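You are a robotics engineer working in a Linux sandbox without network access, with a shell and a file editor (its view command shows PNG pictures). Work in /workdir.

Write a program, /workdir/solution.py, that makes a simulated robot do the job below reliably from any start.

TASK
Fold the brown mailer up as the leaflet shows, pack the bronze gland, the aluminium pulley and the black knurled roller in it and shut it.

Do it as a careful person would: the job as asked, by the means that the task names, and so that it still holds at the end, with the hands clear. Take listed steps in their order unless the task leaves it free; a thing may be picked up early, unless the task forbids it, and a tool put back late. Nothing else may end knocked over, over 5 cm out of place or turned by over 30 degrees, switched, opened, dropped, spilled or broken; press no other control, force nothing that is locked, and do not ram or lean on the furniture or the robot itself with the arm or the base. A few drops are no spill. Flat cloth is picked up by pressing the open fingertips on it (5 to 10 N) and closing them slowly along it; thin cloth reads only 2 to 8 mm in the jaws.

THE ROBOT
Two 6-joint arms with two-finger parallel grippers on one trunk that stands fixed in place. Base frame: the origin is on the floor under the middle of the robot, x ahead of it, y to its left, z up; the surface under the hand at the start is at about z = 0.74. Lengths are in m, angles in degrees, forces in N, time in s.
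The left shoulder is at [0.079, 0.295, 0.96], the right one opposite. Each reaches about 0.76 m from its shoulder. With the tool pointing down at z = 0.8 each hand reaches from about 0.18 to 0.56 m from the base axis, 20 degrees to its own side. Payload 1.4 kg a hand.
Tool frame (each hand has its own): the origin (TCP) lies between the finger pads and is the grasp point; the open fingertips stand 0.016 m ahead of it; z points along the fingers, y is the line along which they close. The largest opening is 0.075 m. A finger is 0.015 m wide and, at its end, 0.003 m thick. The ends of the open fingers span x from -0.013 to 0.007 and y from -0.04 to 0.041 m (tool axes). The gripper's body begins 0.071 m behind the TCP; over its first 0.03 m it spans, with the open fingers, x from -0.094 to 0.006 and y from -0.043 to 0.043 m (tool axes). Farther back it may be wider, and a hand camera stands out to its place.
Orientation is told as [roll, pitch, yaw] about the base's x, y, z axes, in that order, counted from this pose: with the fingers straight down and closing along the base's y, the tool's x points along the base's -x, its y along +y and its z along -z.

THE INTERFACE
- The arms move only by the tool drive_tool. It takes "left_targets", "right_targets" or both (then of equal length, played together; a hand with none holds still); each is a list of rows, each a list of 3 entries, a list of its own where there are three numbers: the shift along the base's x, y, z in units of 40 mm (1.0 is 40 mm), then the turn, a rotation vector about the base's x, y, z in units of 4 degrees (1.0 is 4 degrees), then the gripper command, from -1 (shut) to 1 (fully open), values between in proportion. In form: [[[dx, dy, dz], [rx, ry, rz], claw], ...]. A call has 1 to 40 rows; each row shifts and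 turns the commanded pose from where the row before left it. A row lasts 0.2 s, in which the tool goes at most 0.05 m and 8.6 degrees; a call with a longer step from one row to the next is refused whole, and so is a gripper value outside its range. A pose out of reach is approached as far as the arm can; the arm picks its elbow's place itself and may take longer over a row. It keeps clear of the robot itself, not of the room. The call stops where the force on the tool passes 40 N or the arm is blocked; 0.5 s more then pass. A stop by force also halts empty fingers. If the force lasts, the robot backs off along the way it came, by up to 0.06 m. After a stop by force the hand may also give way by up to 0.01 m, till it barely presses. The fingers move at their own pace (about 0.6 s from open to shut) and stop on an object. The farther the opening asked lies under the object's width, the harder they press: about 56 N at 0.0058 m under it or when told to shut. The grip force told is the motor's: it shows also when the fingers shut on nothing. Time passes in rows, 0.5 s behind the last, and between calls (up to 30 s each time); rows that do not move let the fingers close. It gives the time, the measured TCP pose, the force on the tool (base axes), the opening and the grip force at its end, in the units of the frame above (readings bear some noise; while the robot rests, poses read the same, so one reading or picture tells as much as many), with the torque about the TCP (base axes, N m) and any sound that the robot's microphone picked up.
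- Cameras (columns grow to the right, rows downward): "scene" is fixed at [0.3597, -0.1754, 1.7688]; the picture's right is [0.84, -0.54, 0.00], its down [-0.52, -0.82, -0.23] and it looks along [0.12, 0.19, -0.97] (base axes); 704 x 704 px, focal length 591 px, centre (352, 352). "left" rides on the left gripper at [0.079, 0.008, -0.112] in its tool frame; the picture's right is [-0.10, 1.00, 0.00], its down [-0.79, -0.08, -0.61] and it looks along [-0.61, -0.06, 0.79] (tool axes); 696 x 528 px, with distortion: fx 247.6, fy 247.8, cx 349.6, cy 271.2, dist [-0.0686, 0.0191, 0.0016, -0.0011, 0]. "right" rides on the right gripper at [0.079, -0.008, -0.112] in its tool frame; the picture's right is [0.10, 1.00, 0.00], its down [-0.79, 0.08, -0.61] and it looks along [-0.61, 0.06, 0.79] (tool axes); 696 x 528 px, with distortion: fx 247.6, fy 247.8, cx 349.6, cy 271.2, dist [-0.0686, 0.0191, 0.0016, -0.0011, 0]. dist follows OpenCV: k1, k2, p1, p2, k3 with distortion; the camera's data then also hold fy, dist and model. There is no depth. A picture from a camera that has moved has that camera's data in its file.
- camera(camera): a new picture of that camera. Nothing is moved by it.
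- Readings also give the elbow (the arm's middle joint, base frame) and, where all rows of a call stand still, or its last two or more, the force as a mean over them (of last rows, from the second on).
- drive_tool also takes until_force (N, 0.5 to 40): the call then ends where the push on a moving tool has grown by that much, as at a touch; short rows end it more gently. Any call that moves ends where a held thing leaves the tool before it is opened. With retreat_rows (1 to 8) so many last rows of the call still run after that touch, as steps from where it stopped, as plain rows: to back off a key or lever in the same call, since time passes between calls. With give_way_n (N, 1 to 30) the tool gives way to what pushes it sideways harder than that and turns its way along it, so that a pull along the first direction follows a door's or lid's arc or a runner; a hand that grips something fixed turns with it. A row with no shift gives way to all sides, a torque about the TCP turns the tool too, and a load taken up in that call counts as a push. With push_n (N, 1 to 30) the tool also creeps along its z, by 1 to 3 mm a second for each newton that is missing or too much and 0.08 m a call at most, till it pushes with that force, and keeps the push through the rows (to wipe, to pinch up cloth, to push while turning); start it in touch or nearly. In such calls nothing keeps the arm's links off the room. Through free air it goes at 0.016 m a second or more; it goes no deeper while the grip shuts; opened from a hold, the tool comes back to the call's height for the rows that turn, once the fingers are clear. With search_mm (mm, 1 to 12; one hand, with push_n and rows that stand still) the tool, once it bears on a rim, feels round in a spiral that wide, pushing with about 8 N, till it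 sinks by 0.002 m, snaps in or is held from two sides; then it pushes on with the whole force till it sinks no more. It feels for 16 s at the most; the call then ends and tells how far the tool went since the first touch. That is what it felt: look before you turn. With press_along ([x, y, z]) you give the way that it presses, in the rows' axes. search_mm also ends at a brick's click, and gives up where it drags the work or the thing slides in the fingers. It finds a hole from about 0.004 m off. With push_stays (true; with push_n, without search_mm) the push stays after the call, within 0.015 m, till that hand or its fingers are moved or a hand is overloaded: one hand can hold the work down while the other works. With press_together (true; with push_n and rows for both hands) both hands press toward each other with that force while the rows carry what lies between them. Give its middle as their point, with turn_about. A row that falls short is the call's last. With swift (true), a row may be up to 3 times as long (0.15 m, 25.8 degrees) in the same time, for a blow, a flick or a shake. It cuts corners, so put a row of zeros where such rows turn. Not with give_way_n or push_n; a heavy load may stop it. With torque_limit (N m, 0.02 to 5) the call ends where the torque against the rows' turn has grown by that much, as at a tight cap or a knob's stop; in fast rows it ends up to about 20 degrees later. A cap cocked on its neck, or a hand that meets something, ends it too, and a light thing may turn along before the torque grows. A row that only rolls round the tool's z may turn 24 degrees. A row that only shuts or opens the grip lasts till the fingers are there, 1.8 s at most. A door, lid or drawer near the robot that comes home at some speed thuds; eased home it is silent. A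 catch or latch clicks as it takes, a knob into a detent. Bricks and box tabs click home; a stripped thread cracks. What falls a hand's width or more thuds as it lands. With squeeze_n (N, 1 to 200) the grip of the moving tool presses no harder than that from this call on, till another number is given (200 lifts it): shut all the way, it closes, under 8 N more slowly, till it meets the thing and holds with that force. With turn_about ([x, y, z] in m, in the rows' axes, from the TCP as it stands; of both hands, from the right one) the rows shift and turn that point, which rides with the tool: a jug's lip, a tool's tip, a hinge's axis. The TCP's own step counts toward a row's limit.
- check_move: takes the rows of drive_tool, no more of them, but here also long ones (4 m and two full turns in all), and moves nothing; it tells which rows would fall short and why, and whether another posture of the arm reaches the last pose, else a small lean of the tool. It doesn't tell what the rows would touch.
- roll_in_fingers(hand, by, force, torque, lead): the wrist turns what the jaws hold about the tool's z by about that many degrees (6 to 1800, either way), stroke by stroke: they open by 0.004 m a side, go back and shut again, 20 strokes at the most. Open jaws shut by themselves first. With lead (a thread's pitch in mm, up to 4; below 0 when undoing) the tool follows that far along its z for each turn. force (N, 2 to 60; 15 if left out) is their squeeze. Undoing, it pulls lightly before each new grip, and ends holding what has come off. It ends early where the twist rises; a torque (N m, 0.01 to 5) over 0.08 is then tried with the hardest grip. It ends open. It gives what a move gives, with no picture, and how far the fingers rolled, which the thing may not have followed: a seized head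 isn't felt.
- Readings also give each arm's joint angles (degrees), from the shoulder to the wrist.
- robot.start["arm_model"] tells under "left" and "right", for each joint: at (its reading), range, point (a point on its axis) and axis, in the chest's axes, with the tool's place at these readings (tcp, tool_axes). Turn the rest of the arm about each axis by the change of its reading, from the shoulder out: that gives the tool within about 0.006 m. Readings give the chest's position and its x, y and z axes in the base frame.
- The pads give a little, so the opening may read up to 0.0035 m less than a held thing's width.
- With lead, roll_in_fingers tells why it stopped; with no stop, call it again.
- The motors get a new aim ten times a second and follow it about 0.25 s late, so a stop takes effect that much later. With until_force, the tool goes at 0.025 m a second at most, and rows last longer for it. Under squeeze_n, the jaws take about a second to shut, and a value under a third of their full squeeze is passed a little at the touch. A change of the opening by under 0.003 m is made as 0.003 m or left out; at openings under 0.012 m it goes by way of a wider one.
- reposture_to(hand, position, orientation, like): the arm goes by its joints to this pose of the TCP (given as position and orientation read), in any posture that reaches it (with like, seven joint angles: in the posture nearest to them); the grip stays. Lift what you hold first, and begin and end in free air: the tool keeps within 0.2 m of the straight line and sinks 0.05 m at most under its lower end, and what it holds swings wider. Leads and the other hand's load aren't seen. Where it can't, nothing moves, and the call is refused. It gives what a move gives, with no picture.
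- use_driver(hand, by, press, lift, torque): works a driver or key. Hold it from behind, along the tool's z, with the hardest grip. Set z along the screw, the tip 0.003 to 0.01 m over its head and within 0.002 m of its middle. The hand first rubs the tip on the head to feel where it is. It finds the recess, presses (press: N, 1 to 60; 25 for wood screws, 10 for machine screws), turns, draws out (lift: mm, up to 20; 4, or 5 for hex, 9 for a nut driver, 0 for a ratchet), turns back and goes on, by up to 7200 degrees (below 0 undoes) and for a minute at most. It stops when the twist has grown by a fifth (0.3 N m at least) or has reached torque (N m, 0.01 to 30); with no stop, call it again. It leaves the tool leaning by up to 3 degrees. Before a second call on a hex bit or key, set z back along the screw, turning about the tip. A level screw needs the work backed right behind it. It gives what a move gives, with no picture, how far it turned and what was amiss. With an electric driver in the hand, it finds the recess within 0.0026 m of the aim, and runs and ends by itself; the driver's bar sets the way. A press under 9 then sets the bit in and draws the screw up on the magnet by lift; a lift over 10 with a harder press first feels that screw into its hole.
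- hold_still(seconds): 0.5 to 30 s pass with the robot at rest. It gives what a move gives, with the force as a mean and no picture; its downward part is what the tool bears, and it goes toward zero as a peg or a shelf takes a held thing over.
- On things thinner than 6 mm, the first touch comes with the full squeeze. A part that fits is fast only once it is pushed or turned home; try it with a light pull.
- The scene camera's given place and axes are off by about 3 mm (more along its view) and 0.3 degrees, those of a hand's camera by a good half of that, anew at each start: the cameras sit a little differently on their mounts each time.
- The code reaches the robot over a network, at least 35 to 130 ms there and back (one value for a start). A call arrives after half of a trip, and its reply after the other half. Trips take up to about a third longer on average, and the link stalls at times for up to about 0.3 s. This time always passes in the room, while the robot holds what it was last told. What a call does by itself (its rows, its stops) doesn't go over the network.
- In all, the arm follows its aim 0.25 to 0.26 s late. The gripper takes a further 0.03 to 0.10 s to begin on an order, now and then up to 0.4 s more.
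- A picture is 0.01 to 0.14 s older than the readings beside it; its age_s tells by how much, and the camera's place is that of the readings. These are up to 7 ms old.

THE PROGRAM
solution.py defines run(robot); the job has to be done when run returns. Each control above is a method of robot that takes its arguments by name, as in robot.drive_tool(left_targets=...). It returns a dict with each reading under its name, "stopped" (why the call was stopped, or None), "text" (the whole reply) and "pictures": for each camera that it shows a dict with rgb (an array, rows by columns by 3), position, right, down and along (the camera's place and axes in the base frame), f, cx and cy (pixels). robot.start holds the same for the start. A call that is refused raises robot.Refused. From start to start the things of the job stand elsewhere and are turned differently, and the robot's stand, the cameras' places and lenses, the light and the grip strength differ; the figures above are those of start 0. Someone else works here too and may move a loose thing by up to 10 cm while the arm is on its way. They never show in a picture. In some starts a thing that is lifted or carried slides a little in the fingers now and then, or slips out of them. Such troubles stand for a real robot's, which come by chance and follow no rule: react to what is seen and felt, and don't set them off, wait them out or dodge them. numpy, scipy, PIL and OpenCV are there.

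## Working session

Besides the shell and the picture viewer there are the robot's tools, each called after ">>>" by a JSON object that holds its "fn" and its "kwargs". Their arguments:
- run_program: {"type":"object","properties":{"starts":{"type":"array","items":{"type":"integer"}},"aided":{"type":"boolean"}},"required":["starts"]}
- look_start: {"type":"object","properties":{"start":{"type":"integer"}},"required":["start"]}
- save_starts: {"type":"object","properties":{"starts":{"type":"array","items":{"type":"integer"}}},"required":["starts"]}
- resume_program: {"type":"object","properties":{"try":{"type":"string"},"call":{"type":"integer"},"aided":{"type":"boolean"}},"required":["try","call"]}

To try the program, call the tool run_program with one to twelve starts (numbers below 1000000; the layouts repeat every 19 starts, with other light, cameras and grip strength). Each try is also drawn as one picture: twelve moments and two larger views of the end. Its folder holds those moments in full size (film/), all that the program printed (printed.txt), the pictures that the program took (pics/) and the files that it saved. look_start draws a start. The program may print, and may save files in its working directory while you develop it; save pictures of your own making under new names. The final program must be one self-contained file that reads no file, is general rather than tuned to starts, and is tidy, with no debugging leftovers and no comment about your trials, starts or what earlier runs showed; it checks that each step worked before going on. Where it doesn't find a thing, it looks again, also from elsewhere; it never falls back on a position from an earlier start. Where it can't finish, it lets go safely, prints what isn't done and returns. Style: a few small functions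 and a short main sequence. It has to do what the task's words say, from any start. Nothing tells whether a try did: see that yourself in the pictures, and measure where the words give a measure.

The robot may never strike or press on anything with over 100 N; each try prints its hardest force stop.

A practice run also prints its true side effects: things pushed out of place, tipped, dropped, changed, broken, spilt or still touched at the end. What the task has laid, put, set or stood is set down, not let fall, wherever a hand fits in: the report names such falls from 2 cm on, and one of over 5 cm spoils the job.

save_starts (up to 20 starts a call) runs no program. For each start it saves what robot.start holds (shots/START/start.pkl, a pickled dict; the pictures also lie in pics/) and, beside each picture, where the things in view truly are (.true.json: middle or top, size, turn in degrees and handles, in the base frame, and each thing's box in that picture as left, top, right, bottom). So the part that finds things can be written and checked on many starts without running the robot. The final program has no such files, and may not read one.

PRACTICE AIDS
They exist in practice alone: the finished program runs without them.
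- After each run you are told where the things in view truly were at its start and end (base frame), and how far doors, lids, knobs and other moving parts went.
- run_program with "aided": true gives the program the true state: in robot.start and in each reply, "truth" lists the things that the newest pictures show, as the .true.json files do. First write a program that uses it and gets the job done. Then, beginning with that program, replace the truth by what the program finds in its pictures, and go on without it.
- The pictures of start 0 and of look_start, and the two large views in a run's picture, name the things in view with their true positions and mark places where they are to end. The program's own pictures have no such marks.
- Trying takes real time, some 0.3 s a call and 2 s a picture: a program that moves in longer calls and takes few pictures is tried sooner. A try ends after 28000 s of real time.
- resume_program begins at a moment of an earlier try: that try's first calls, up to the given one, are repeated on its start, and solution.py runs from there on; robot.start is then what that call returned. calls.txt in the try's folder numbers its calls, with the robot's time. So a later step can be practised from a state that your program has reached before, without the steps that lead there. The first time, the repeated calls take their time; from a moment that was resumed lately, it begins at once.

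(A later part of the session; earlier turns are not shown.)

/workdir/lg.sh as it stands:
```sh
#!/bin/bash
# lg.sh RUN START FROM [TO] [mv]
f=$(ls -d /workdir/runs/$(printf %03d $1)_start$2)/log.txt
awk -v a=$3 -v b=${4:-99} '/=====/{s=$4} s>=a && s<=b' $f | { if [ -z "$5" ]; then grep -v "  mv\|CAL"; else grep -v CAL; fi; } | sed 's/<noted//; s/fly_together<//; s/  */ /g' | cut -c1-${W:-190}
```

```bash
cd /workdir && tail -5 solution.py && cat src/g_shut.py && cat src/h_main.py
```

```text
    else: print('ALL DONE')
    log('END'); print('t', round(_S['t']))
FROM, UNTIL, TRIES = 19, 20, 1
PEEK = (19,)
STATE = b'eJztnHlcjc/f/0+rpJKQECFLKEtaqJhLqShKi1a07/umTTmWEk5JTogkqRApKYpqLilaadOe9j2dylIS3dWZo48Pfer+ft3f+378Hr/5w/Mx13tmmpnzuuZ6z7yvC5ExGO4ljCcvsgCJydHO0M6ZrERiNHC0cSKPXlIYGU1jJkZbAxsTMonR2sTUmUxitrc4YufsRCZx27rY2Ltv0DOyczTZYONi7Wxh4Oho4E4msek5mhjZ2To5O7oYOZMvkklM4yXJpBm2xtQiF8mKBB+yDJ0h+TRZlSygSKfIrMjgSzafRWIydna3NxmrRG+6lXzGj2pnINFJkZWUlMa7NP6PIsGZbHhGJjB5qU+XSvIDsGU8lYC7cwt3VfRGwuZ5S3JaQCJwKufq3/mmGBBQ8r9sy3USzwCilK2y8o5FIMWfuZd7dyHgmgde1iRVAKas85tdhXKATdvXu33FBeDMTv2WwhXVYP5Yc5GvwNbBDOMY/UygtzaP89XTCmB11TU0gj8HrG4+GVYQAwF5tFujU+hm4kQ2ZzVnHxum+eyfB7lgtNuE36Ze+GK0cXXVEkCqNifYHe/50e3/7nVaHtnhzMVhh9fm2YP5JIVORhED6N6xejPL/aOofC/qtoeJo93vuu0z3ulNqmOTfWEzdj7jk8DB2RuxsZlfKquJXQ0ZTTkqVFpoYLRy1Ead7eysf9MooyIjdS6ItLELyfB2NYotovURnPbRKUm1csFo12l9RX2H/NVfvC2tzbG/jQnS2jMdT+L47+f6x5xTx85kZG7i5DydfoK/tzA+7JAU+Pd2//nvTpTLH0uEAGxa/WQ2cXS0c/yduGZTfyW39NZvhOHGQAD6r9qMFFVCWz2dmD1p3WADnVIQPfgA0mYJF69taQKZpJjYtXL9QGoTT2x8Dx/21OGS0ZFwblyWtYldu7ERfky7mfOlqR82nzmwnFkxCRJWyZ8crJmF8eSaB35/lgWWls7Mu5sZAbUvG9cdEg6mdm+mk4WZubOFrZkT+RBZQOCfpnOTqqL04uPJ4OOVEdOoxR2gLUlRrS2kCZiN/WphTpi+7+nHQlUUcBy/cu3N5gTIeDNqy6mT8ZB6oxthhMUvnDq/H4V4hVmYSlIT2PEmgfhItIP6M3AGTms6J9c69UcVpbZC3IEVjP1IbOrUPKaCjffCSYPKR6LY71ubGG2koG/ouugEEN6UZiJ2ogN03uut4tnQBB4X7CghFzph191H5hZ0UMBt1+C927ziYdgquhbBLRGQ6f78xftHDLFeGR+OOBYfsKpEQYJOrAm4+Lad/nipA6afe9REx/Ivj1aReax/ftLL6AgEvuPeRQ1zh6apWwKBRyqxdnheNnSYHcAzt+fLlPX04ozS21QrYPg2xmxpqXpQS76wOJL3+6T1XGvoLmSmvgLduR7bQwVnYVHPB57akhjwh+37DqiLLvxlyJZcB3QPGXPgUs2+xl2x9fDWRXJmh/dXeF59TcqnbeVwt8H8S8Cf50c97aLdTRvetQCV7M1FN1e3g5SmuXxXPzZAK2/bXt5TrdD18CLV0CNXIbeBRzKHytLxn9iZ/I+a1lQapDTTt4CADTMcxAmvgUKQ4Zb83lbq06nLDctYubO5JKQNKD1gs71DrIR3/d/Uujo2UDUbb4Fp8Kcf2C2aCRYW8Iez6XcDuX5SXvfraqrm+fx/GfLPaSpNU5+RYtj4uti6g7peb9NEGpaiUk2DqvX8jfhUmn5+YktW/6NmIOy+kKtEoQgMXJU7iBW1Ap5jfad0Wt2wA4Z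tn5/2toFzy5PU8j9Xwq2ej2xdCuohPSxZtSbDHMuULDzJ8i4DdHU85/3Q2wXyBzhX8KXWQn6VXY3hM//l0f5V09Lc73IHrUemreltYaF+tXLRgOUQm1X9q69T1ru5HTw5MXoPeAf7XO+2KwHVIR9lE3dMruktnmm5p/IeAhnxs/fwVjosc5+d/uz59LgMSzTXttWLfxmydOAtR2VFJvyNfIDobKtzYHPftv5uRTr8/KyurmDnPljJoW2odGpC017B2j7r9jYCB/PzJ7+e7QF2xzP3HtBugiPsznbfg9qhkmwbXv6yEib6Gw0z7JqWpoe/EEyX4hTAK6OrGDacCq93HjkedT8Gjqtk2AWrd74fU5ydCDPDML0L8kUQ6zooGPuoh6ppcwesMC5YOV00GXTrHb8yM6QH5L9NmvXwWRH18byO9MuQf07TW6c3U7W7ZTlV29F61FaJSOML9yKtq0ypaaPeoIjddRTAOBR7bETyEfTe/sE9++Ed+H0G/bWOnFFn5IDuksveDyF5RxTd+jfFsFe0+szGEz0QqBmn35zvgEUrH0uYbRULym4wv/nu1QNumNtnzeYsgYeL/E23zPmXR/tXTXfqCra/nkOYoqmJlL3h7IHrIB3q1u1S9RGbut6eIe29jw1fglkC27i7JcKh95Nv/l+Yvk2q6WuiCX5PTFuB0L4tiyPt+oBW8BHL7d8Y8S2O7ed0L/+qaUE2K5vFTv1Q0j5YfY5fG+wkbnXPO94OC/SfHTrn/AL0Gx0X4Qpc8qOe+OJ6141ZA8Dl3mCAWFgdiF96yzGPsR7K0Ru1vHjUBJuGttFv4CyFm1o5L3Ff452OpkMPHw8Y3kMBs4pUz4+4RgKnjsRPnzVyqZq2dscM1X31HQ6kw5VpfFI7zrZCR4E8NxWTVqpmxWyw2fEucWYrXkJvAdm42NhWkC/uDySbWuC4GIP/3XV6vBBREq3DGFXTLzXQuq1E1XKKGsorT6np7xWNPca7KOCj2sfKmJZ4cLt5hvjN5hxYI0Sef1zHHTtz7tUNsbInkI1NPWkrbxtk+HTuTnpPC7xtnRy1odMaI9ZH7A7wyobM3Se8j7C0ggiOJA4jw1a4TD7VMtb/j6zT2pXyC7esnr6m2+e+WXMpD0Ier7BWA9mp1/fosJ3ML2Zfh6SGmPazdwrBp8gSyRDJyetd9lidciuiAaQVCs30IxKwM0aDS3O20OHfHOeKvmL9VdMq1XRafVz0uNVR911ezY3Q4DRGF+pJgbUtjSJX8p4Cr5k9WqfvTtQ7/6GtTl0tATSxS8q4eTaA8KTnumXHiuC2wKUxy62b4YxT3/K+5LZACmYYe+L5kulo+nEp39LyGAo4skj000F+CB0TbwY0RD6irsO4J7a/JZu43/YeTDiW16Xg9gpw5qQtXGVBgeMic7bHFruSTNTnPwc6oXN0JcUp4ATDss+Kxi+pUzR4doqfZlqaJvCidVoC+dO6P3wR6mZNCq3XalNqeqQu66FcBQVQilsKAu0TYYhnJp+mRSxkSPz+pULfE2PidLhD1oqGy05YpT7izQLvvRWYmk5T4N24r582fLDDDOvivLIDH4NEv9V3drtQgG+sKlQKzARR98sSzjb9y6P9q6Z3ip+9U7V5ar+YlnTf5by5fTEKnNRqYwiomoameYdsdg40wC1pAkFvi1KBQZDqU4mtk6/TXJxmvN/qW6H6wWale3UdYLnO8MiVphk4Z1Mao4T9r5q+8H7l7Y8Pv0JNGRupFvpWONxVI7P9WAl0CMy/fWVRAhxMVmX2Fln6o57Qxp4qZv5Z2KWLZisOP66Ga+YufqjzmIAl2sRcZns7BBbJFA6J3+wCH2Z2cDbt5ZmOpsuuz1aZLfcEDHPMi+FNeQGk1+4zLfWkgHGVVNpj13KrpFgKKWB/zpDWM5sESI6Iwh1uJlL9ZSN9jOdSH/FmWyzYL5wUfNuPAq4Y8p4bccik2i+e+2XIP6fpaXon0vRqqqb36mPoQID6Q9QjjZtum3KPKNHAKubfkAAcnq7Zec3jFUhh1+9ROkwBT+T2nVdb5YDNe/pZsuAtBVy6555dS58Ee6+/k+x1eQAjb89nd8vSw55xC5WdLHgIqodr3Jq0KCDm/Hc7wops2MFsxTr/zL882r9quifs+cYBQbopmppIewM67CXikqHKmri3QjyTa5OWVtiIiEp9TgIKlDlDjwxeA21eXJopbXjSesWNlXy9X4oAh/fKIo60b8CBji5klWsZnLGxay5BaEKbtOT1OE/vPkMXfKKcPaRkRgTLLnXJtBTOwOPNMI3b8DloqDa8fCtv0Y9668+JhxzULgXbj29+236EHpuxYvDsjuhO6P1VL6RKoh86OPv7XLNugB+zrjTVik7L9+gfYeRbg+eCI6aBIfeV2wD30jz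ly/XN1CFeccQCFr0R3i7SCITeGj/72lMDrIirJbiGW6i+R7oDlvsixXu5cwd0b1M9HeZWD/rp6UpfuJdSNX3j39U01edgw6l7Qoyq7bkHkbaRL2K6E/kmvFOu0x+ixB/fglkAEApsMzraQKWS4KzbAc0g13/4AqHMEWMsnJc+07cRLCBv+JreVQO+l+5kNktugRIps+tXszpgwdu39Wj4dMBDc1gqd2yoA0SfmRT1rDJotM/Sxev5H9F0jubsfiGr6e8RvwZYkETm5MOgDxZVqoenrldoWKyUuCAPVO0Pgn3q8bDV6XrRY9nJNd0xh07cp7gdPAm4/32+dC9IHDQ5F/ueAa/bHQdei/P+MuRDK7d3HEv5BP0UTtWIZLbB/c+iNvst7INtUFNu0bwMANgfBFl4TdTbIq30JuvTIJC9tawqRLwTzLhqclAt4j18V6i2h92zHfK4Xf0gGPIW3iizbByxnJamce7w1dFMzjBGW1afX6IZRId4aGbmtVPP8jZ4YhmhhpweixqB+pKH/LeJzeC+1n4e5dB6OL5SultgLCwhpp2GnVC5f/39hOZq0CTZ8HATdznVdxH4M3vEmeicYw/yOdRQq+KIMkjTUlOu054CltD0bQyUYNde3hHZDF7jfA/OGLcDxRU6QuvCPDHFkpqhouEG4OMk9tQ/vxkcJ7lqJB6qh/IAxvY8MscunVuw+Z5FJ1wYmDdjYVIlGKD0tfsZVcKQ2W29XHx/ZI94Q8eIU/b91OstLSWXn7ZIvJsLDWEi3vph6nqpK2Rz6lWvgsrlWvIDCZXA45KH4+vcyc8ObyX65ivN+QCEk4ZCX4TRYf0EnUXpt5nx6K3r3yn0TZxf0BJPRzD36ZtseOKXIIyruAVqlS5Zn+FOj+d+Dll3pKUaSIuXZtAbcv2o17f0xZtTfq2AMTvYyiCpHyRudAxQ9fkEvS0zW5W5B6FBsF9vi1c9lKj40n1Ti+ZPm5CYre0MjE2MyWdIDE4GZv8Q+xCy85bSZPsAdQRnb+4KaQP2PCGHg4K4sISz+ON2n4tgYxLnvIiaJsjjIFbF3VlEOw03MNOzsrVztSX7kWY4mhgYW9j+7o9MSIv3+lpdE9FqQOrKlIn37Qbehi6V6VyZIOjJMYX+fA/sypCa1YUDbwEuFdRduv4o8DA5FLFjfQ+sPsi+51i4ERY28InxzvtOWKMSfVl1pAbkODxa8KK0GHaYXJfjvza95ZLEbGBrZv37ANZPTwlGnFptC/WO8tVDns969JQQRl6+1vhTgjTDzt7EdmwC5DG5hWPlrpIYzRwt7MnyICcE5Z3trI3/cYK+Rnf2WzyqBiL3voRnanaD5+7CJ2YdzQLuCwmLLrz0wDo/3i2t9H4Leh5b7/hg4A/SqsLytvH3wIB5e/Y0DRthzdcsE0WzOqH/CP9qjYRaMJcpnkksshh6HErefjZ3mhPENtZNPdpwFAVdFOm8RhdIJhKT41j4g2w+459if38LWUJayJJDOY5s4vcI+H2sLj/uVPwjniQSkSg+mJEJujc+WzN7VgGsOO4kR/78Gnw7PVawHMRavHM4G5AIX3wSOHg+owBkLYt3NL9QCYSW83201oiFTLeCJOj2ZYLn2/gVPE+Wo1hhIiwmvKOfeZYasjTn/ReileDNgFpT1LVG+NZtLPTW+ePu/+9eR3lIs9MiekF5x3ZDr33QQPjApnV3nWgRQDjeY/7J5bm7wWPeg1c7sfJb9ttZL4tjkaMov6iO8Y1NvLcq9Ue218BYxwrE7KQu+OumE6McvttXvM/Q/kfP8iWVii6IOGO067SZofV4kUrV4qMNajg1hqkA/j4S6iNpejFK883/16OT5lsnD0sucW28tzC8CJibOaeFZDdA8x3ypuZp78HKc706b4R6YeuuRmH5b+3AULF7mVPJB/CQ4i0iVxoLPVyy4cpb3PjaCoUZruElkJX5+kyP0R3IspKLngv0KUC/QJt//gwCnvORlWueUTKMI82TGy6Ig5lvTh7UJT2nagVMFYzcH+551ZMrBa723OiRw90BHlo+dMCuNwHq5DlhHHsNi0wrKCDIeO31NdcSQLvgvlO72uOps3PfGCe+bV6y4IYXWLXtbv5AShOobT/mxC7cQT1Q5PozwUgRdDiCDktWq6ONpwpabjUwWrmpHJh1xGRC0p1EmJlsFXoosR2UW3DeThJsBtKLEnCbQCcs8BUHCWuhAGe5vHODdvEgPvvlyGfOu+DZ7crqwApj/DnvJrct303gZcqn5WJSzeA8+FC8NrcdzlI/pL2S448EI7cnectc1pj+4cnA68y2eUU1QGjm/iV0alMHbmr29Gaf166Aj9+9vPNJphTG0ZuFfw2f3IEx1RTnbeCohTG28z7zyzNiF98JVB/FGbCuxHu4p8uvhye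pq054a25mw60fNGnt9foESplSrmURR+CeY+865zSkQpOie7cPV0w4PrkxqbxXOz9Dq+hIPjG6j+DoE7lb7fgrkF9z4lhGYDt8py1+jFWoB+qmLgzqDp/WgWAEWZh75uYWKFZ7Z3n5okKgUS5R/TS4lXp4stYdU/m6ybrmZBtYKRKldD2tEggE+hmkuzdQ7SEWOJelzYlz6RmweaXAat313SD7/Bk1v4YaFGD/I4fcBLEfG0vqobbGD42PXxecfjBy9f7Q43ZPm+H56EtfiYsLwY4jit+i6dtAXJ7LGd/XbtjRY3Mtu5vawOzSQvP7zpUgv7man8LZAJa5tikzFlng35e5vo6xeQGDLHDhQsluwB3lZZdysgZuwQoX6vP8kUPubI+ONv7L03fKz3HkfNjLmAXOl+cfZ+OceqN5zUUz89qru5BHwjhufVAivC0f3FAZOfk9dHanfpjj8jK46Z3by/svBkFTTtGAsSYTtstd4+wQ5VdNi78IXJBowISH3rizTepYGVhufaDkjjAjvri62yhuWS/QCHmW77tvQtOLjhQrLl/zGR7rkvEX5OoDT1KvpL6QbQTcEpVbGvoocIfX+xGn/aUQSg+Hv300LU2zWL//cqqQAr/vl8rXckmEfMrsUhwWCVBkbCHUPYJt1a3RGfZ+Ajd662Ie84sBscBLYWlAD1XTyx1w1aobJoox92FvpoRO1aUeEHXZx7zIsZi6Ef3y7x6eULUrjFoRoK7LzHpIwwC5w9MPRn7+qHlRspwCV0knPBuqT4RZLBzKUUqx0PQl4TET4QjWtPBp2zfBREjWE+Q+96wYSCVazgj27gGEPu1g4VsOuGjUrAOM4nEwNFVaI/5oD4g88tziG1sJXKjApbN8xh/ZaN5aklvzLX7q9ZaWeqyOnM8hF4JBb48qfYupNb3CkchtiaUDUaBBFkhLAKH7Xwh1iEx+eGKbvuHY1W3N0J151n5/uj7QfrQotjCaAdvwsMD0k+yvhyexZ0l8clzDMAssMGG82QxEd8wIOnCiD/pJHeeXWxYPbZpGjPM0J4KRS0pDuX3YmHARM/a9jWt6QexGDZG4160glCWPy1mtCx61PhdUvb0Flrv3tazat3g6mt5tq15VM5cCFQ49eSo3Nw6s/HAnwe54AdV3ILljOa+9+x4sS4e+bAYxzHRtgEtF5aR+dwt1/+BkjZ/qiWI77ZcLdApr6d8KtAJbdy6xDN5W6jod+GdeGpFChybosHsubZ3ejw5V1JDvMXUw8psPv9SK3RTY4qafWR1+H+z4ck65dyQHzjRZdp9Oxh2bE6x7MvVFCrzFfzPDgr8NuIh/3Wn1rgUQDi//1KFjg5+OI4XVxr8Ct7T7IyRZWoH/IjfVQ/atsIpZvSM2+o+s00kOvZHBFybX2N+TlHyx92O3N4AYcV+Qfd3kL3/Q0laRTfyYMRkK9itW7bleCAVM4txPZEzue7zoWLvzGKkOstBV0lm/Z8A4iOvenbSdhTHbVM9XXrLglyGvS/86qP+OAX/OyFpss6sNXDj0ISRk4BPE3CMvSPRngjV5tr3v/xKM5M4svWmQ9QUKH7zL/3qwB0T4ZscpnKkFpvOG8/Z29kLByoxPJqy1UORhvEtJ/bQ0XcHhznPvDQW2S0KXBV+TIHdvJaP7QDxVkxWe2K4qdUORwrvQ0PXeEnrbl7BtZcq8mCMosDPHHq8hHhatC06Gtx8CzlOGFCCnumnl7vQsMH5PtP+7wUiqVvmQZiURdZA/DX68EEU9nlSdUtOLmj2HbpVRoDTrU4fvc5Jga0LD+2HTWJj7ns/SyM0TMyqoFixhj4bFCVd4nNSyYGhULE+uz+jeRezE4l5fe/zQ4dVJASJPoB7J+oyyAwVs2CM5+8mLTFDH/i4jpOWPBCN1Nhc4gI1Ta5OWWARO8D2bnwr2MGnNK+ObOuDT13Cp78jAQ6DPkWNgGp0MWBnW6sV6Tx7Ql3Np1OE2fwOHWcTY2r6/BY4WsswiesPA7VRK6GXxXwM35Yp2Iu2KH2Gd64HMJdsvAf3tK9jEb50GBVuNH715mAbJ9xU/e9rw/aj3SPbeLQMnOtyIbm6xWHwxqHNM5hEQqgDiMoGsw+oV0Lzumt2FO02wbZ6S9R5sWr7H0P1SxtdbUqDHih3b/QnZwF3iNbZeDmm2wR5TzV7KS0mjgPw3NnMLW5NBe8jhjo0FieDauG+hh5tvLhOOtEuErzrlKcvlKSCK6eTVHJYc6jp/6o8EbvbuRHvBdVTtztRHrTKi9VsX+SJTByM/WD+ySs9KgCQprTROx5fg3EWxyLuWFHBWudgq5rI91riGkrGtiAJS5Daz7mp4DOYkSGk8qowFFa/Xn+em08cbiCYLPCseQVuJep8XehSwYtuSvQwCr6ByxIPYS+f+SOA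mOFL+rNrH6Wvafvv3BeUlNaDuUG39QPvUPkv+mq2ph9jfgcvzzT4f6CqFXvdWX3p679Ok9UJf2MUsOtgJ1dZtDW0qGQb66pe91KwJWABr5jaF57/6HmulL1qkLWiFFbyNCzWGKsDpfjm7wZOc+LzyYNm5vJ3g0qPiLdndE+t7elluwcqmJmhkQdoztJwFkxR+KvPgTS+o/Ljr4inCALR8JKpZeroNrOj06ncwnVaAPZc96KDlwEtYS+4/cfltG1gdWElsCGymnnvkOGKul69rso40gOoQJvz5gVr4/BILcyETeqFVzQG/+pBF06C0A1w1snFrZqkD30+ka1mde4teOvkj/vToX6b6GkjbL1FAPRrtGWnXTedNuU7XLDI6ICj+En7hq09QftUG6kiSz3wfNAP3mgutq245YqeHSAI12o2gNdbbukqmFooK9702xluAxc2thwUuOuDbZ9+0ygrrAIfLFRgMZeuA8xW6eO/NZdDGopaDv+KPaHpkddDH0yGD09b0ZvaPOp2ReUBC+4J9uvDUPksCvi55fV8Z0OcxG2zNrQZWbuHJopIDk9YjPR19PKp0wDnn8KC3Ph3gYsHCIxlCLBjrDnl++bJf94i7w8oyWQ5+hXf9hsoKZHtA8pedgxeOfoLKzo1OzYGRMEjnW+EynYl7gTUl791lXVZ85J6noOD6j0AlgmXhk3k9QHX4S7E4XR808j/VmO7dAl1jPWfFrVo4HU2HfW79wFMSAQDf0az8V83gyLHbzoeV2qm+g5Qnxn81yN1HrBFs3XXno5dNM0zoOpqCBddT1/Ft5jh9Wp3h4O7O0ZVuUKPYsQqE6+D8ywUqqXvEnX8mGDkHaVcBhU7Qy3ymW5EPIoN8kB1TrtOcqdZ7QhjjwP4De+X1rzUDYtJ83ltm7cArICXwppAnRon+UPrFoxFwHDSfbxjTDCW1N8Sd/1wH6mp17RxjzPHTxQMOh9g7QVr616tOWBWI0PFN3ahUBYfSvmT02v2RPeLzxlzhs8+mv05HHdLbe3FRBTDn3EOG36fhT7NkXbyhew98k3M5+iwtFOz3kFl4JW/ydTri7ca8xL3vYZ2nKINfwQBYvOxbvj/TTCyGY4EQ79GJlz9oKe82nr3vJDP+QLvC8HDZe8Cp47B3YCU7bhylS0626gY4253E45Q5P+pFFT32CJv1CbKHaG+UjhwG8y1TK8tVO4Aip/PWsMwheLiII6VxRzG4rcQntziEpmkTy5mjc3XGknX038nlo6FGeLndpR90F6x9WyI7CF4e449iW0GPb8pTZbQ2qwJfsx6KbKRrgRtgNx/vppvjP4/lnNEm/Sy5ftvwhJK4V+w69exJJVh908uqe+Z7yKJWJ/HZGIKnsjcP5nl5YvbbGl+cUi6F9j0OPa2HzkDBOKGhd5o9oKpvba3SaQN89wUp15CjXdAqeYPwifoqyEnJzWqHxZAitvPr3mk+8S0X/uPoaW9WUW8e9CWD72HkwK9FpB3AaI4/ECzHJCiPyVGvWS4fy4EUasDRcsUUc9JjX32y3KEK3NiXrDq/sRtuWXpq8+HOdAAcdxXMcPHEvrY9yZhVVQKl110IPakVAFe9WmA6YtkD3lU6L8JCDHBian/eO5Mu+HTHaeF6v2pYDjUHdJSLYa/OiOYC72nOydrRTioKuriQmJ0NDMcCs+PfazoZmdia/CZWyjCamUeiNxWZ+HrSnOd3306ypb5JkO7cmS0tdv+uNPUjOBS+/F2blhL0o+qUYdMk3Je+cz5FWmnoGrUS9bPQf6xzlStGuqolTTpCOGK8jsvkvZ+Yeu+QQOen65ohZ8OZ+TZmbTDaUCSsKrYQzF9vWnbX3gZzPxFw3qqiHarsudPw+ksjqHq+s3L5/jxo255JibYww0LOcCvN7dUCym9E5d0C3sJXvCNaqst74FoeWcmVvtemNfUkZhsDC2sTx/EZp3Mjm7OQmJ2MDKwNHMkXR3spw+ImO8Tf1++OkX1H+0+icydbao4Oecyi0VGmLPFqDrIwuBu4TthYvbYOV6lo4FQbk6mjna3zhPVJXEniewcNVJPR0MDIasLobyZ3c/M9mpHB2sJ4wnYsJeiLYIEwraKptYH9hHG3KlfOTU51ZGQd+9GW2bk4j47tR5F1xpVVBCKtbZbxIs52f2mj0jjm5LcRtZ/asLC1/WsbqepZxSNQCxVhHy8yNoJlJgZ/KVWdv5th4i9xjJcan4Wfix38yl43coxWbOZ4MdexkPuPEo0Hr99Y4KuNSswa1+/fh7XpRsnj2T/+2ExqmZ/GxfHUzaPtx7hQK38bWJLBVYGOHwPjoJb5dWTOTo2MEyObTS32m6Gppb/knSjHSi3389ikGQrDHs/WoRYZvWWOWJi4jn1WSWJ0tLOzGZckvfvv3tKoHV8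tpduZkZaJnvg4MUQCIu5BJRERQyQg4u7IjoghEhBxN2RHxBAJiLgrsiNiiARE/AiyI2KIBETcBdkRMUQCIu6M7IgYIgERd0J2RAyRgIg7IjsihkhAxB2QHRFDJCDi9siOiCESaNftUB6RaIvyiEQblEckWqM8ItEK5RGJliiPSLRAeUSiOcojEs1QHpFoivKIRBOURyQaozwi0QjlEYmGKI9INEB5RKI+ytOoh3gY8RDiQURdRB1EbUQtRE1EDcQDiOqIaoiqiCqI+xGVEPciKiDuRpRD3IUojYghSiFuRRRB3IQogLgMkRORljgxZEcUQNyEKIK4FVEKEUOURtyFKIe4G1EBcS+iEuJ+RBVE9MYLgfbKI/qMmXAAUQNRE1ELURtRB1EX8SDiIcTDiOizOwI6dSLSTp8MUB6RYIjyiAQjlEckGKM8IsEE5REJpiiPSDBDeUSCOcojEixQHpFgifKIBCuURyRYozwiwQblEQm2KI9IsEN5RII9lRgiERFHJDggOyIREUckOCI7IhERRyQ4ITsiERFHJDgjOyIREUckuCA7IhERRyQcQXZEIiKOSHBFdkQiIo5IcEN2RCIijkhwR3ZEIiKOSPBAdkQiIo5I8ER2RKIn9b+aYLa2sLFwns4TUf8M9kdJRAxHxBHrEQm0M3zSf4b6tJ0FYjj6+xitH2d/7i9G6ydtHH7oOiIBMfw0uo5IQAz3/ZnE/2Hq/y8R+z/CZf/DJPyHWe/zf4P4/2Ok3S/LaPc3bV34D61D/5//a6R+gGA7uunUMzE2M5nYVo7bR10ntK1kNDUxcR7dTI59CmFkZWJMPj+6r/z79vYvhwE/HR38usH9eQ/+8176l43+T0cIfz8s+OtOPZDEbGRtYWTlRFakJ81wcjVwH9spn3HZZ0/vS97wX4g3DFs='


# ---------------------------------------------------------------- packing

Berth = namedtuple("Berth", "x y tilt end flank height")
BERTHS = dict(zip(PARTS, (Berth(-24, 19, 38, -46, 15, 13), Berth(24, 18, 38, 42, 25, 11), Berth(-1, -14, 26, 0, 21, 11))))


def exit_path(side, aim):
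    x, y, _ = aim.point
    return [Aim(vec(x, y - 8, 75), aim.axes), Aim(vec(side * 40, -50, 110), aim.axes)]


def put_in(rig, part):
    """Carry a part into the open mailer and set it down. Returns where, if it stayed in the hand all the way."""
    berth = BERTHS[part]
    side, tilt, foot_in_hand = pick_up(rig, part, berth.tilt)
    if abs(tilt - berth.tilt) > 4:
        set_aside(rig, part, side, tilt)
        side, tilt, foot_in_hand = pick_up(rig, part, berth.tilt)
    down = Aim(vec(berth.x, berth.y, CARD), lean(side, 0, tilt), foot_in_hand)
    del rig.feet[part]
    rig.move(side, rig.here(side).by(0, 0, 10), Aim(vec(side * 190, -20, 45), down.axes), pace=30)
    rig.move(side, Aim(vec(side * 150, -20, 105), down.axes), down.by(0, -12, 98), down.by(0, 0, 50), pace=30)
    rig.settle(side, down.by(0, 0, 22), slack=20)
    rig.move(side, down.pushing(0, 0, -2.5), pace=4)
    held = holds(rig, side, part)
    rig.jaws(side, 2 * part.radius + 7)
    rig.fly(side, down.by(0, 0, 30), pace=12)
    rig.fly(side, *exit_path(side, rig.here(side)), pace=25)
    return down.point if held else None


def peek(rig, side):
    """A hand's picture of the open mailer from straight above."""
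    beside, over = (Aim(vec(side * x, y, z), lean(side, 0, 6, 90), opening=0) for x, y, z in ((190, -55, 150), (-10, -30, 115)))
    rig.fly(side, beside, over)
    view = rig.view(side)
    rig.fly(side, beside)
    stand_by(rig, [side])
    return view


def seen_inside(rig, part, felt):
    """Where a part is seen in the mailer, along with those packed before it. Failing that, where the hand felt it last."""
    stand_by(rig)
    frame, due, views = frame_of(rig.look()), PARTS[:PARTS.index(part) + 1], []
    floor = place(frame @ pose(up(CARD - TABLE_Z)), grid(np.arange(-70, 71, 3.0), np.arange(-33, 34, 3.0)).reshape(-1, 3))
    for side in (None, *SIDES):
        views.append(peek(rig, side) if side else rig.views[0])
        found = find_parts(views, floor, 0.5, due)
        if len(found) == len(due):
            return place(np.linalg.inv(frame), found[part])
    return felt


def shove(rig, berth, foot):
    """Push a part by its flank along the mailer's floor, to make room for the next. Returns where to."""
    way, y = np.sign(berth.end), np.clip(foot[1], 0, 22)
    start = Aim(vec(foot[0] - way * (berth.flank + 11), y, berth.height), lean(LEFT, 0, berth.tilt), opening=0)
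    end = start.by(berth.end - foot[0] + 8 * way, 0, 0)
    rig.fly(LEFT, Aim(vec(-150, -40, 125), start.axes, opening=0), *exit_path(LEFT, start)[::-1], start.by(0, 0, 25), pace=25)
    rig.settle(LEFT, start.by(0, 0, 18), slack=20)
    rig.fly(LEFT, start, pace=5, trust=0.7)
    rig.move(LEFT, start, end.pushing(way, 0, 0), pace=5)
    rig.fly(LEFT, end.by(-6 * way, 0, 20), *exit_path(LEFT, end), pace=15)
    return vec(berth.end, y, CARD)


def pack(rig, part):
    """Put a part in the mailer. One that slips has to turn up either on the table or in the mailer."""
    berth, foot = BERTHS[part], None
    for _ in range(4):
        if foot is None:
            foot = seen_inside(rig, part, put_in(rig, part) if is_found(rig, part) else None)
    require(foot is not None, f"the {part.name} does not get into the mailer")
    for _ in range(3):
        if np.sign(berth.end) * (berth.end - foot[0]) > 10:
            foot = seen_inside(rig, part, shove(rig, berth, foot))


# ---------------------------------------------------------------- the lid

def lid_grip(side):
    return Aim(vec(side * 72, 53, 128), lean(side, 68, 0, 90))


def hold_lid(rig, side):
    rig.fly(side, Aim(vec(side * 210, 10, 150), lean(side, 40, 10, 45), opening=34), lid_grip(side).back(95), lid_grip(side).back(40))
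    rig.settle(side, lid_grip(side))
    require(rig.jaws(side, 0, 45) > 1.0, "the fingers missed the lid")
    rig.move(side, lid_grip(side).pushing(0, 0, -8))
    rig.look()


def release_sideways(rig, side, aim, opening):
    rig.move(side, aim, pace=25)
    rig.jaws(side, opening)
    rig.fly(side, aim.back(100), pace=18)


def fold_flap(rig):
    def arc(angle, x=45):
        point = on_panel("flap", (x, 271.5, interp(angle, (0, 90), (-7, -3))), angle, 0, 90)
        return Aim(point, lean(RIGHT, interp(angle, (0, 90), (62, 52)), interp(angle, (60, 125), (0, 45))), opening=0)

    target = fold_for(75)
    for _ in range(3):
        start = rig.mailer["flap"] - 25
        if start > 42:
            return
        rig.fly(RIGHT, Aim(vec(200, 20, 200), arc(0).axes, opening=0), arc(start, 170), arc(start))
        sweep(rig, RIGHT, arc, stages(start, target, 20), 1.5, 6)
        rig.wait(DWELL)
        rig.fly(RIGHT, *map(arc, stages(target, 45, 20)), arc(45, 170), pace=25)
        target = min(target + (75 - rig.look({"flap": 75})["flap"]) / KEPT_SHARE, 145)
    raise Failed("the flap does not stay folded")


def wing_pinch(side, angle=0):
    """Both a folded wing and the lid between the fingers, with the lid at an angle."""
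    grip = Aim(vec(side * 57, 51, 114.5), lean(side, interp(angle, (15, 60), (70, 72)), 0, 90))
    return grip.carried(about((0, 54, 67.5), turn("x", angle)))


def fold_wing(rig, side, opening=58):
    """Sweep a wing round with one finger of the open hand, then pinch it to the lid."""
    name = f"{SIDES[side]} wing"

    def arc(angle):
        point = on_panel(name, (side * 127, interp(angle, (0, 90), (162.5, 168.5)), -4), angle, 0, 90)
        axes = lean(side, 70, 0, 90, interp(angle, (0, 90), (10, 0)))
        return Aim(point, axes, (0, side * (opening / 2 + 1), 0), opening=opening)

    rig.fly(side, arc(0).by(side * 73, -8, 40), arc(0).by(side * 58, 14, 15), arc(0).by(0, 14, 0))
    rig.move(side, *[arc(angle).pushing(*(2.5 * unit(arc(angle + 1).point - arc(angle).point))) for angle in range(0, 141, 20)], pace=12)
    rig.move(side, wing_pinch(side), pace=8)
    require(rig.jaws(side, 0, 28) > 4, f"the {name} is not between the fingers")
    rig.move(side, wing_pinch(side).pushing(0, 0, -8))
    rig.look({name: 172}, 4)


def crease_lid(rig):
    """Bend the lid forward by its pinched wings, so that it will shut without pushing the mailer away."""
    def bent(side, angle, force):
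        push = force * turn("x", angle) @ (0, -1, 0) - up(interp(angle, (0, 40), (5, 1)))
        return wing_pinch(side, angle).pushing(*push)

    rig.together({side: [bent(side, angle, 1) for angle in (10, 20, 30, 40, 48)] for side in SIDES})
    rig.wait(DWELL)
    rest = rest_after(48)
    rig.together({side: [bent(side, 38, 0), wing_pinch(side, rest)] for side in SIDES})
    for side in SIDES:
        rig.jaws(side, 44)
    rig.fly_together({side: [wing_pinch(side, rest).back(100)] for side in SIDES}, 15)
    rig.look({"lid": rest, **{f"{word} wing": rest_after(172) for word in SIDES.values()}}, 4)


def fold_lid_parts(rig):
    """Fold the flap and the wings while one hand or the other holds the lid."""
    hold_lid(rig, LEFT)
    fold_flap(rig)
    fold_wing(rig, RIGHT)
    release_sideways(rig, LEFT, lid_grip(LEFT), 30)
    fold_wing(rig, LEFT)
    crease_lid(rig)
    require(min(rig.mailer[f"{word} wing"] for word in SIDES.values()) > 88, "a wing does not stay folded")


def square_wings(rig):
    """Ease the wings, which were folded too far, back out till they stand nearly square to the lid."""
    def arc(side, angle):
        point = on_panel(wings[side], (side * 144, 178, 4), angle, rig.mailer["lid"], 90)
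        return Aim(point, lean(side, 0, 58, 90, -50), (6, 0, -14), opening=0)

    wings, aims = {side: f"{word} wing" for side, word in SIDES.items()}, dict.fromkeys(SIDES, 95.0)
    way_in = {side: [arc(side, 118).by(side * 65, -65, 30), arc(side, 118).by(0, -28, 5), arc(side, 118)] for side in SIDES}
    rig.fly_together(way_in, 20, trust=0.6)
    for _ in range(3):
        sides = [side for side in SIDES if rig.mailer[wings[side]] > 97.5]
        if sides:
            rig.together({side: [arc(side, aims[side])] for side in sides}, 6)
            rig.together({side: [arc(side, 118)] for side in sides}, 12)
            seen = rig.look({wings[side]: 96 for side in sides}, 5)
            aims = {side: aims[side] + 0.7 * (95 - seen[wings[side]]) for side in sides}
    rig.fly_together({side: way_in[side][::-1] for side in SIDES}, 20)


def shut(rig):
    """Push the lid down with one hand while the other guides the flap in behind the front wall."""
    def on_lid(angle, x=-15):
        axes = lean(LEFT, interp(angle, (0, 50, 90), (62, 50, 35)), interp(angle, (50, 90), (0, 10)), 0, interp(angle, (0, 40), (4, 0)))
        return Aim(on_panel("lid", (x, 205, -interp(angle, (50, 90), (7, 3))), angle, 90), axes, opening=0)

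    def pressed(angle, force):
        return on_lid(angle).pushing(*(force * turn("x", angle) @ (0, -1, 0)))

    def on_flap(angle, lid=50, gap=4):
        return Aim(on_panel("flap", (20, 266.5, -gap), angle, lid, 90), lean(RIGHT, 46, 11, 90, 8))

    start, flap, aside = min(rig.mailer["lid"], 45), rig.mailer["flap"], Aim(vec(180, -60, 150), lean(RIGHT, 48, 0, 90), opening=0)
    rig.fly_together({LEFT: [Aim(vec(-190, 50, 160), lean(LEFT, 58, 10, 0, 10), opening=0), on_lid(start - 18, -110), on_lid(start - 12)],
                      RIGHT: [aside]})
    sweep(rig, LEFT, on_lid, (start, (start + 50) / 2, 50), 0.5, 3)
    rig.look({"lid": 47}, 5)
    rig.move(RIGHT, on_flap(flap - 9, gap=28)._replace(axes=aside.axes), on_flap(flap - 5, gap=12), pace=20)
    sweep(rig, RIGHT, on_flap, stages(flap - 10, 112, 14), 1, 5)
    rig.together({RIGHT: [on_flap(112, 54).pushing(0, 3, 0)], LEFT: [pressed(54, 2)]}, 8)
    rig.move(LEFT, *[pressed(angle, 2.5) for angle in (58, 62, 68)], pace=8)
    rig.fly(RIGHT, Aim(vec(35, -70, 95), on_flap(112).axes), aside, pace=20)
    rig.look({"lid": 63, "flap": 107}, 5)
    rig.move(LEFT, *[pressed(angle, 4) for angle in (75, 83, 90)], pressed(90, 12), pace=8)
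    rig.wait(DWELL)
    rig.fly(LEFT, on_lid(90), on_lid(90).by(-15, 0, 60), pace=20)
    stand_by(rig)
    rig.wait(DWELL)
    require(is_shut(rig), "the lid does not stay shut")


def is_shut(rig):
    """Do the pictures fit a shut lid better than one that is ajar?"""
    seen = rig.look({"lid": 91, "flap": 89}, 0.5)
    options = [{**seen, "lid": lid, "flap": flap} for lid, flap in ((91, 89), (83, 97), (72, 106), (80, 76), (55, 76))]
    rig.mailer = max(options, key=lambda option: agreement(rig.views, option)[1])
    return rig.mailer is options[0]


# ---------------------------------------------------------------- the job

def let_go(rig):
    """Take all pressure off, open the hands and bring them clear, as far as that goes."""
    for side, arm in rig.arms.items():
        with suppress(Failed):
            here = rig.here(side)
            rig.move(side, here, pace=25)
            rig.jaws(side, min(arm.opening + 45, FULL_OPENING) if arm.opening > 2 else 0)
            rig.fly(side, here.back(35).by(0, 0, 45), here.back(70).by(0, 0, max(45, 120 - here.point[2])), pace=18)
    if rig.mailer["back"] < 20 or abs(wrap(rig.mailer["yaw"] - STATION["yaw"])) < 30:
        with suppress(Failed):
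            stand_by(rig)


def attempt(rig, step, *arguments, tries=3):
    """Do a step; after a failure let go, look anew and try again. Returns what went wrong in the end, if anything."""
    trouble = None
    for _ in range(tries):
        try:
            if trouble and rig.views:
                rig.look({name: rig.mailer[name] for name in CREASES}, 4, drift=16)
            step(rig, *arguments)
            return None
        except Failed as failure:
            trouble = failure
        let_go(rig)
    return trouble


STEPS = [
    ("find the mailer", find_blank),
    ("measure the arms", calibrate),
    *[(f"put the {part.name} aside", park, part) for part in PARTS],
    ("turn the mailer", slide_sideways),
    ("lift the flap", lift_flap),
    ("raise the back wall", raise_back),
    ("fold the front wall", fold_front),
    ("turn the mailer back", carry),
    ("fold the back wall", fold_back),
    *[(f"fold the {SIDES[side]} ears", fold_ears, side) for side in (LEFT, RIGHT)],
    *[(f"roll in the {SIDES[side]} wall", close_side, side) for side in (RIGHT, LEFT)],
    *[(f"pack the {part.name}", pack, part) for part in PARTS],
    ("fold the flap and the wings", fold_lid_parts),
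    ("set the wings square", square_wings),
    ("shut the lid", shut),
]


def run(robot):
    rig = Rig(robot)
    for number, (_, step, *arguments) in enumerate(STEPS):
        trouble = attempt(rig, step, *arguments)
        if trouble:
            print(f"Stopped because {trouble}. Not done:", "; ".join(name for name, *_ in STEPS[number:]))
            return
    print("The mailer is folded, packed and shut.")
```

>>> {"fn": "resume_program", "kwargs": {"try": "113_start310", "call": 624, "aided": true}}

```text
start 310: the program ran to its end; ended at 970 s after 52 calls; force stops 0; side effects: none; picture: runs/115_start310/film.png
truly, at the start (base frame, m): brown mailer middle [0.525, 0.049, 0.741], turned 106.0 degrees; bronze gland middle [0.621, 0.323, 0.748], turned -28.0 degrees; brown mailer inside top [0.521, 0.048, 0.743], turned 106.0 degrees; aluminium pulley middle [0.325, 0.307, 0.748], turned -28.0 degrees; black knurled roller middle [0.372, -0.167, 0.748], turned 91.0 degrees; brown mailer tuck flap middle [0.281, -0.022, 0.741], turned to -0.0 degrees (shut 90.0, open 0.0); brown mailer left lid wing middle [0.39, -0.106, 0.741], turned to 0.0 degrees (shut 90.0, open 0.0); brown mailer lid middle [0.359, 0.001, 0.741], turned to -0.0 degrees (shut 90.0, open 0.0); brown mailer right back ear middle [0.409, 0.139, 0.741], turned to 0.0 degrees (shut 90.0, open 0.0); brown mailer right lid wing middle [0.328, 0.108, 0.741], turned to 0.0 degrees (shut 90.0, open 0.0); brown mailer right inner wall middle [0.468, 0.244, 0.741], turned to 0.0 degrees (shut 90.0, open 0.0); brown mailer right wall top middle [0.478, 0.21, 0.741], turned to 0.0 degrees (shut 90.0, open 0.0); brown mailer right outer wall middle [0.488, 0.175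, 0.741], turned to -0.0 degrees (shut 90.0, open 0.0); brown mailer left back ear middle [0.476, -0.089, 0.741], turned to 0.0 degrees (shut 90.0, open 0.0); brown mailer back wall middle [0.441, 0.025, 0.741], turned to -0.0 degrees (shut 90.0, open 0.0); brown mailer right front ear middle [0.574, 0.187, 0.741], turned to -0.0 degrees (shut 90.0, open 0.0)
truly, at the end (base frame, m): brown mailer left wall top middle [0.413, 0.105, 0.808], turned to 80.3 degrees (shut 90.0, open 0.0); brown mailer right wall top middle [0.416, -0.086, 0.808], turned to 90.0 degrees (shut 90.0, open 0.0); brown mailer left outer wall middle [0.413, 0.108, 0.775], turned to 89.7 degrees (shut 90.0, open 0.0); brown mailer left inner wall middle [0.413, 0.101, 0.776], turned to 99.0 degrees (shut 90.0, open 0.0); brown mailer left lid wing middle [0.415, 0.097, 0.781], turned to 89.1 degrees (shut 90.0, open 0.0); brown mailer right outer wall middle [0.416, -0.089, 0.775], turned to 89.6 degrees (shut 90.0, open 0.0); brown mailer right lid wing middle [0.417, -0.078, 0.781], turned to 89.1 degrees (shut 90.0, open 0.0); brown mailer right inner wall middle [0.416, -0.082, 0.775], turned to 89.3 degrees (shut 90.0, open 0.0); brown mailer lid middle [0.415, 0.01, 0.805], turned to 91.4 degrees (shut 90.0, open 0.0); brown mailer front wall middle [0.36, 0.009, 0.774], turned to 89.2 degrees (shut 90.0, open 0.0); brown mailer tuck flap middle [0.363, 0.009, 0.773], turned to 88.2 degrees (shut 90.0, open 0.0); brown mailer back wall middle [0.468, 0.01, 0.775], turned to 91.2 degrees (shut 90.0, open 0.0)
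truly, parts that move: brown mailer tuck flap turns from 90 (shut) to 0 (open) degrees: -0 at the start, -0 to 132.8 on the way, 88.2 at the end; brown mailer left lid wing turns from 90 (shut) to 0 (open) degrees: 0 at the start, -4 to 172 on the way, 89.1 at the end; brown mailer lid turns from 90 (shut) to 0 (open) degrees: -0 at the start, -1.7 to 91.4 on the way, 91.4 at the end; brown mailer right back ear turns from 90 (shut) to 0 (open) degrees: 0 at the start, 0 to 89.9 on the way, 89.5 at the end; brown mailer right lid wing turns from 90 (shut) to 0 (open) degrees: 0 at the start, 0 to 172 on the way, 89.1 at the end; brown mailer right inner wall turns from 90 (shut) to 0 (open) degrees: 0 at the start, 0 to 98.4 on the way, 89.3 at the end; brown mailer right wall top turns from 90 (shut) to 0 (open) degrees: 0 at the start, 0 to 91.3 on the way, 90 at the end; brown mailer right outer wall turns from 90 (shut) to 0 (open) degrees: -0 at the start, -0 to 90.3 on the way, 89.6 at the end
ALL DONE
t 970
```

```bash
cd /workdir && ./lg.sh 115 310 19 20 mv | cut -c1-260
```

```text
[624 t0] ===== 19 set the wings square 
[628 t914] mv square_wings l [-56.7 -10.6 106.8] e[1.5 0.5 4.4] r [ 56.7 -10.6 106.8] e[-1.3 1. 6.1] || [414. 9. -89.] t0 F=90 Lid=20 Fl=78 lt=80 li=99 lw=103 rt=90 ri=89 rw=102
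[632 t916] mv square_wings l [-78. -18.1 104.2] e[-0. 0.2 -2.4] r [ 78. -18.1 104.2] e[-1.7 1.2 -0.7] || [414. 9. -89.] t0 F=90 Lid=23 Fl=78 lt=80 li=99 lw=84 rt=90 ri=89 rw=84
[636 t917] mv square_wings l [-56.7 -10.6 106.8] e[-1.3 1.7 1.9] r [ 56.7 -10.6 106.8] e[1. 3. 1.8] || [414. 10. -89.] t0 F=90 B=89 Lid=22 Fl=78 lt=80 li=99 lw=84 rt=90 ri=89 rw=84
[643 t919] LOOK square_wings [414. 4. -89.2] [-0. -6. -0.2] sh0.90 F=88(90) B=90 Lid=23 Fl=78 lw=92(84) rt=80(90) ri=99(89) rw=89(84) 
[647 t922] mv square_wings l [-121.7 -75.6 136.8] e[ 0.8 2.7 -1.4] r [121.7 -75.6 136.8] e[-2.4 3.7 1. ] || [414. 10. -89.] t0 F=90 B=89 Lid=22 Fl=78 lt=80 li=99 lw=84 rt=90 ri=89 rw=84
[647 t922] ===== 20 shut the lid 
[648 t928] mv shut l [-15. 45.1 152.3] e[-2.4 2.2 -1.1] r [180. -60. 150.] e[-1.1 2.1 -0.6] 
[649 t929] mv move<sweep l [-15. 27.7 148.6] e[-1.8 0.3 -1.6] F[ 0. -0.5 -0.2] a[-0.4 -0.3 0.3] 
[650 t930] mv move<sweep l [-13.9 8.8 140.9] e[-2.9 5. 0. ] F[ 0. -0.4 -0.2] a[ 0.6 -0.6 0.7] 
[651 t932] mv move<sweep l [-12.9 -8. 128.8] e[-0.9 4.2 0. ] F[ 0. -0.9 -0.9] a[ 0.4 -0.4 0.6] 
[652 t932] mv move<sweep l [-13.6 -8.4 129.3] e[-1. 2.8 -1.1] F[ 0. -1.3 -1.4] a[ 0.4 -0.3 0.6] 
[656 t934] LOOK shut [415.6 3.6 -89.4] [ 1.6 -6.4 -0.4] sh0.95 F=89 B=92 Lid=46 Fl=78 lw=92(88) rt=80(90) rw=89 
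[657 t937] mv move<shut r [ 20. -67.7 121.6] e[-0.2 1.5 -0.5] 
[658 t938] mv move<sweep r [ 20. -61.1 111.2] e[-0.6 0.2 1.5] F[ 0. 0.6 -0.8] a[-0.3 -0.5 -0.3] 
[659 t939] mv move<sweep r [ 20.4 -56.5 104.6] e[-0.3 0. 1.1] F[-0. 0.9 -0.9] a[-0.4 -0.5 -0.4] 
[660 t940] mv move<sweep r [ 20.3 -50.3 99.3] e[-0. 0.1 1.9] F[ 0. 1.1 -0.8] a[-0.1 -0.5 -0.4] 
[661 t941] mv move<sweep r [ 20.2 -43.3 94.8] e[ 0.1 -0. 2.6] F[ 0. 1.4 -0.6] a[ 0.2 -0.4 -0.4] 
[662 t942] mv shut r [ 20. -44.6 89.1] e[0.5 6.2 4. ] F[0. 3. 0.] a[ 0.9 -0.4 -0.6] l [-15. -10.9 122.8] e[0.3 1.4 1.9] F[ 0. -1.2 -1.6] a[-0.5 -0.9 0.3] 
[663 t943] mv move<shut l [-15. -22.9 104.2] e[2.7 9.6 8.9] F[ 0. -0.9 -2.3] a[ 1.7 -2.1 0.4] 
[664 t946] mv fly r [180. -60. 150.] e[ 0.9 -0.2 1.5] 
[668 t948] LOOK shut [416.1 4. -89.2] [ 1.1 -6. -0.2] sh0.93 F=89 B=92 Lid=58 Fl=108 lw=93(88) rt=80(90) ri=99(89) rw=89 
[669 t952] mv move<shut l [-15. -31. 70.5] e[-3.3 0.9 -6.2] F[ 0. -0. -12.] a[0. 0.8 0.5] 
[671 t960] mv fly l [-30. -31. 130.5] e[ 0.1 -1.6 -3.5] 
[672 t963] mv stand_by l [-235. -20. 160.] e[ 0.6 -3.4 -2.9] r [235. -20. 160.] e[-1.6 0.6 1.2] 
[676 t970] LOOK is_shut<shut [416.5 3.3 -89. ] [ 1.5 -6.7 -0. ] sh0.97 F=88 B=92 Lid=91 Fl=89 lw=93(89) rt=80(90) ri=99(89) rw=89 
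[676 t970] END 
```

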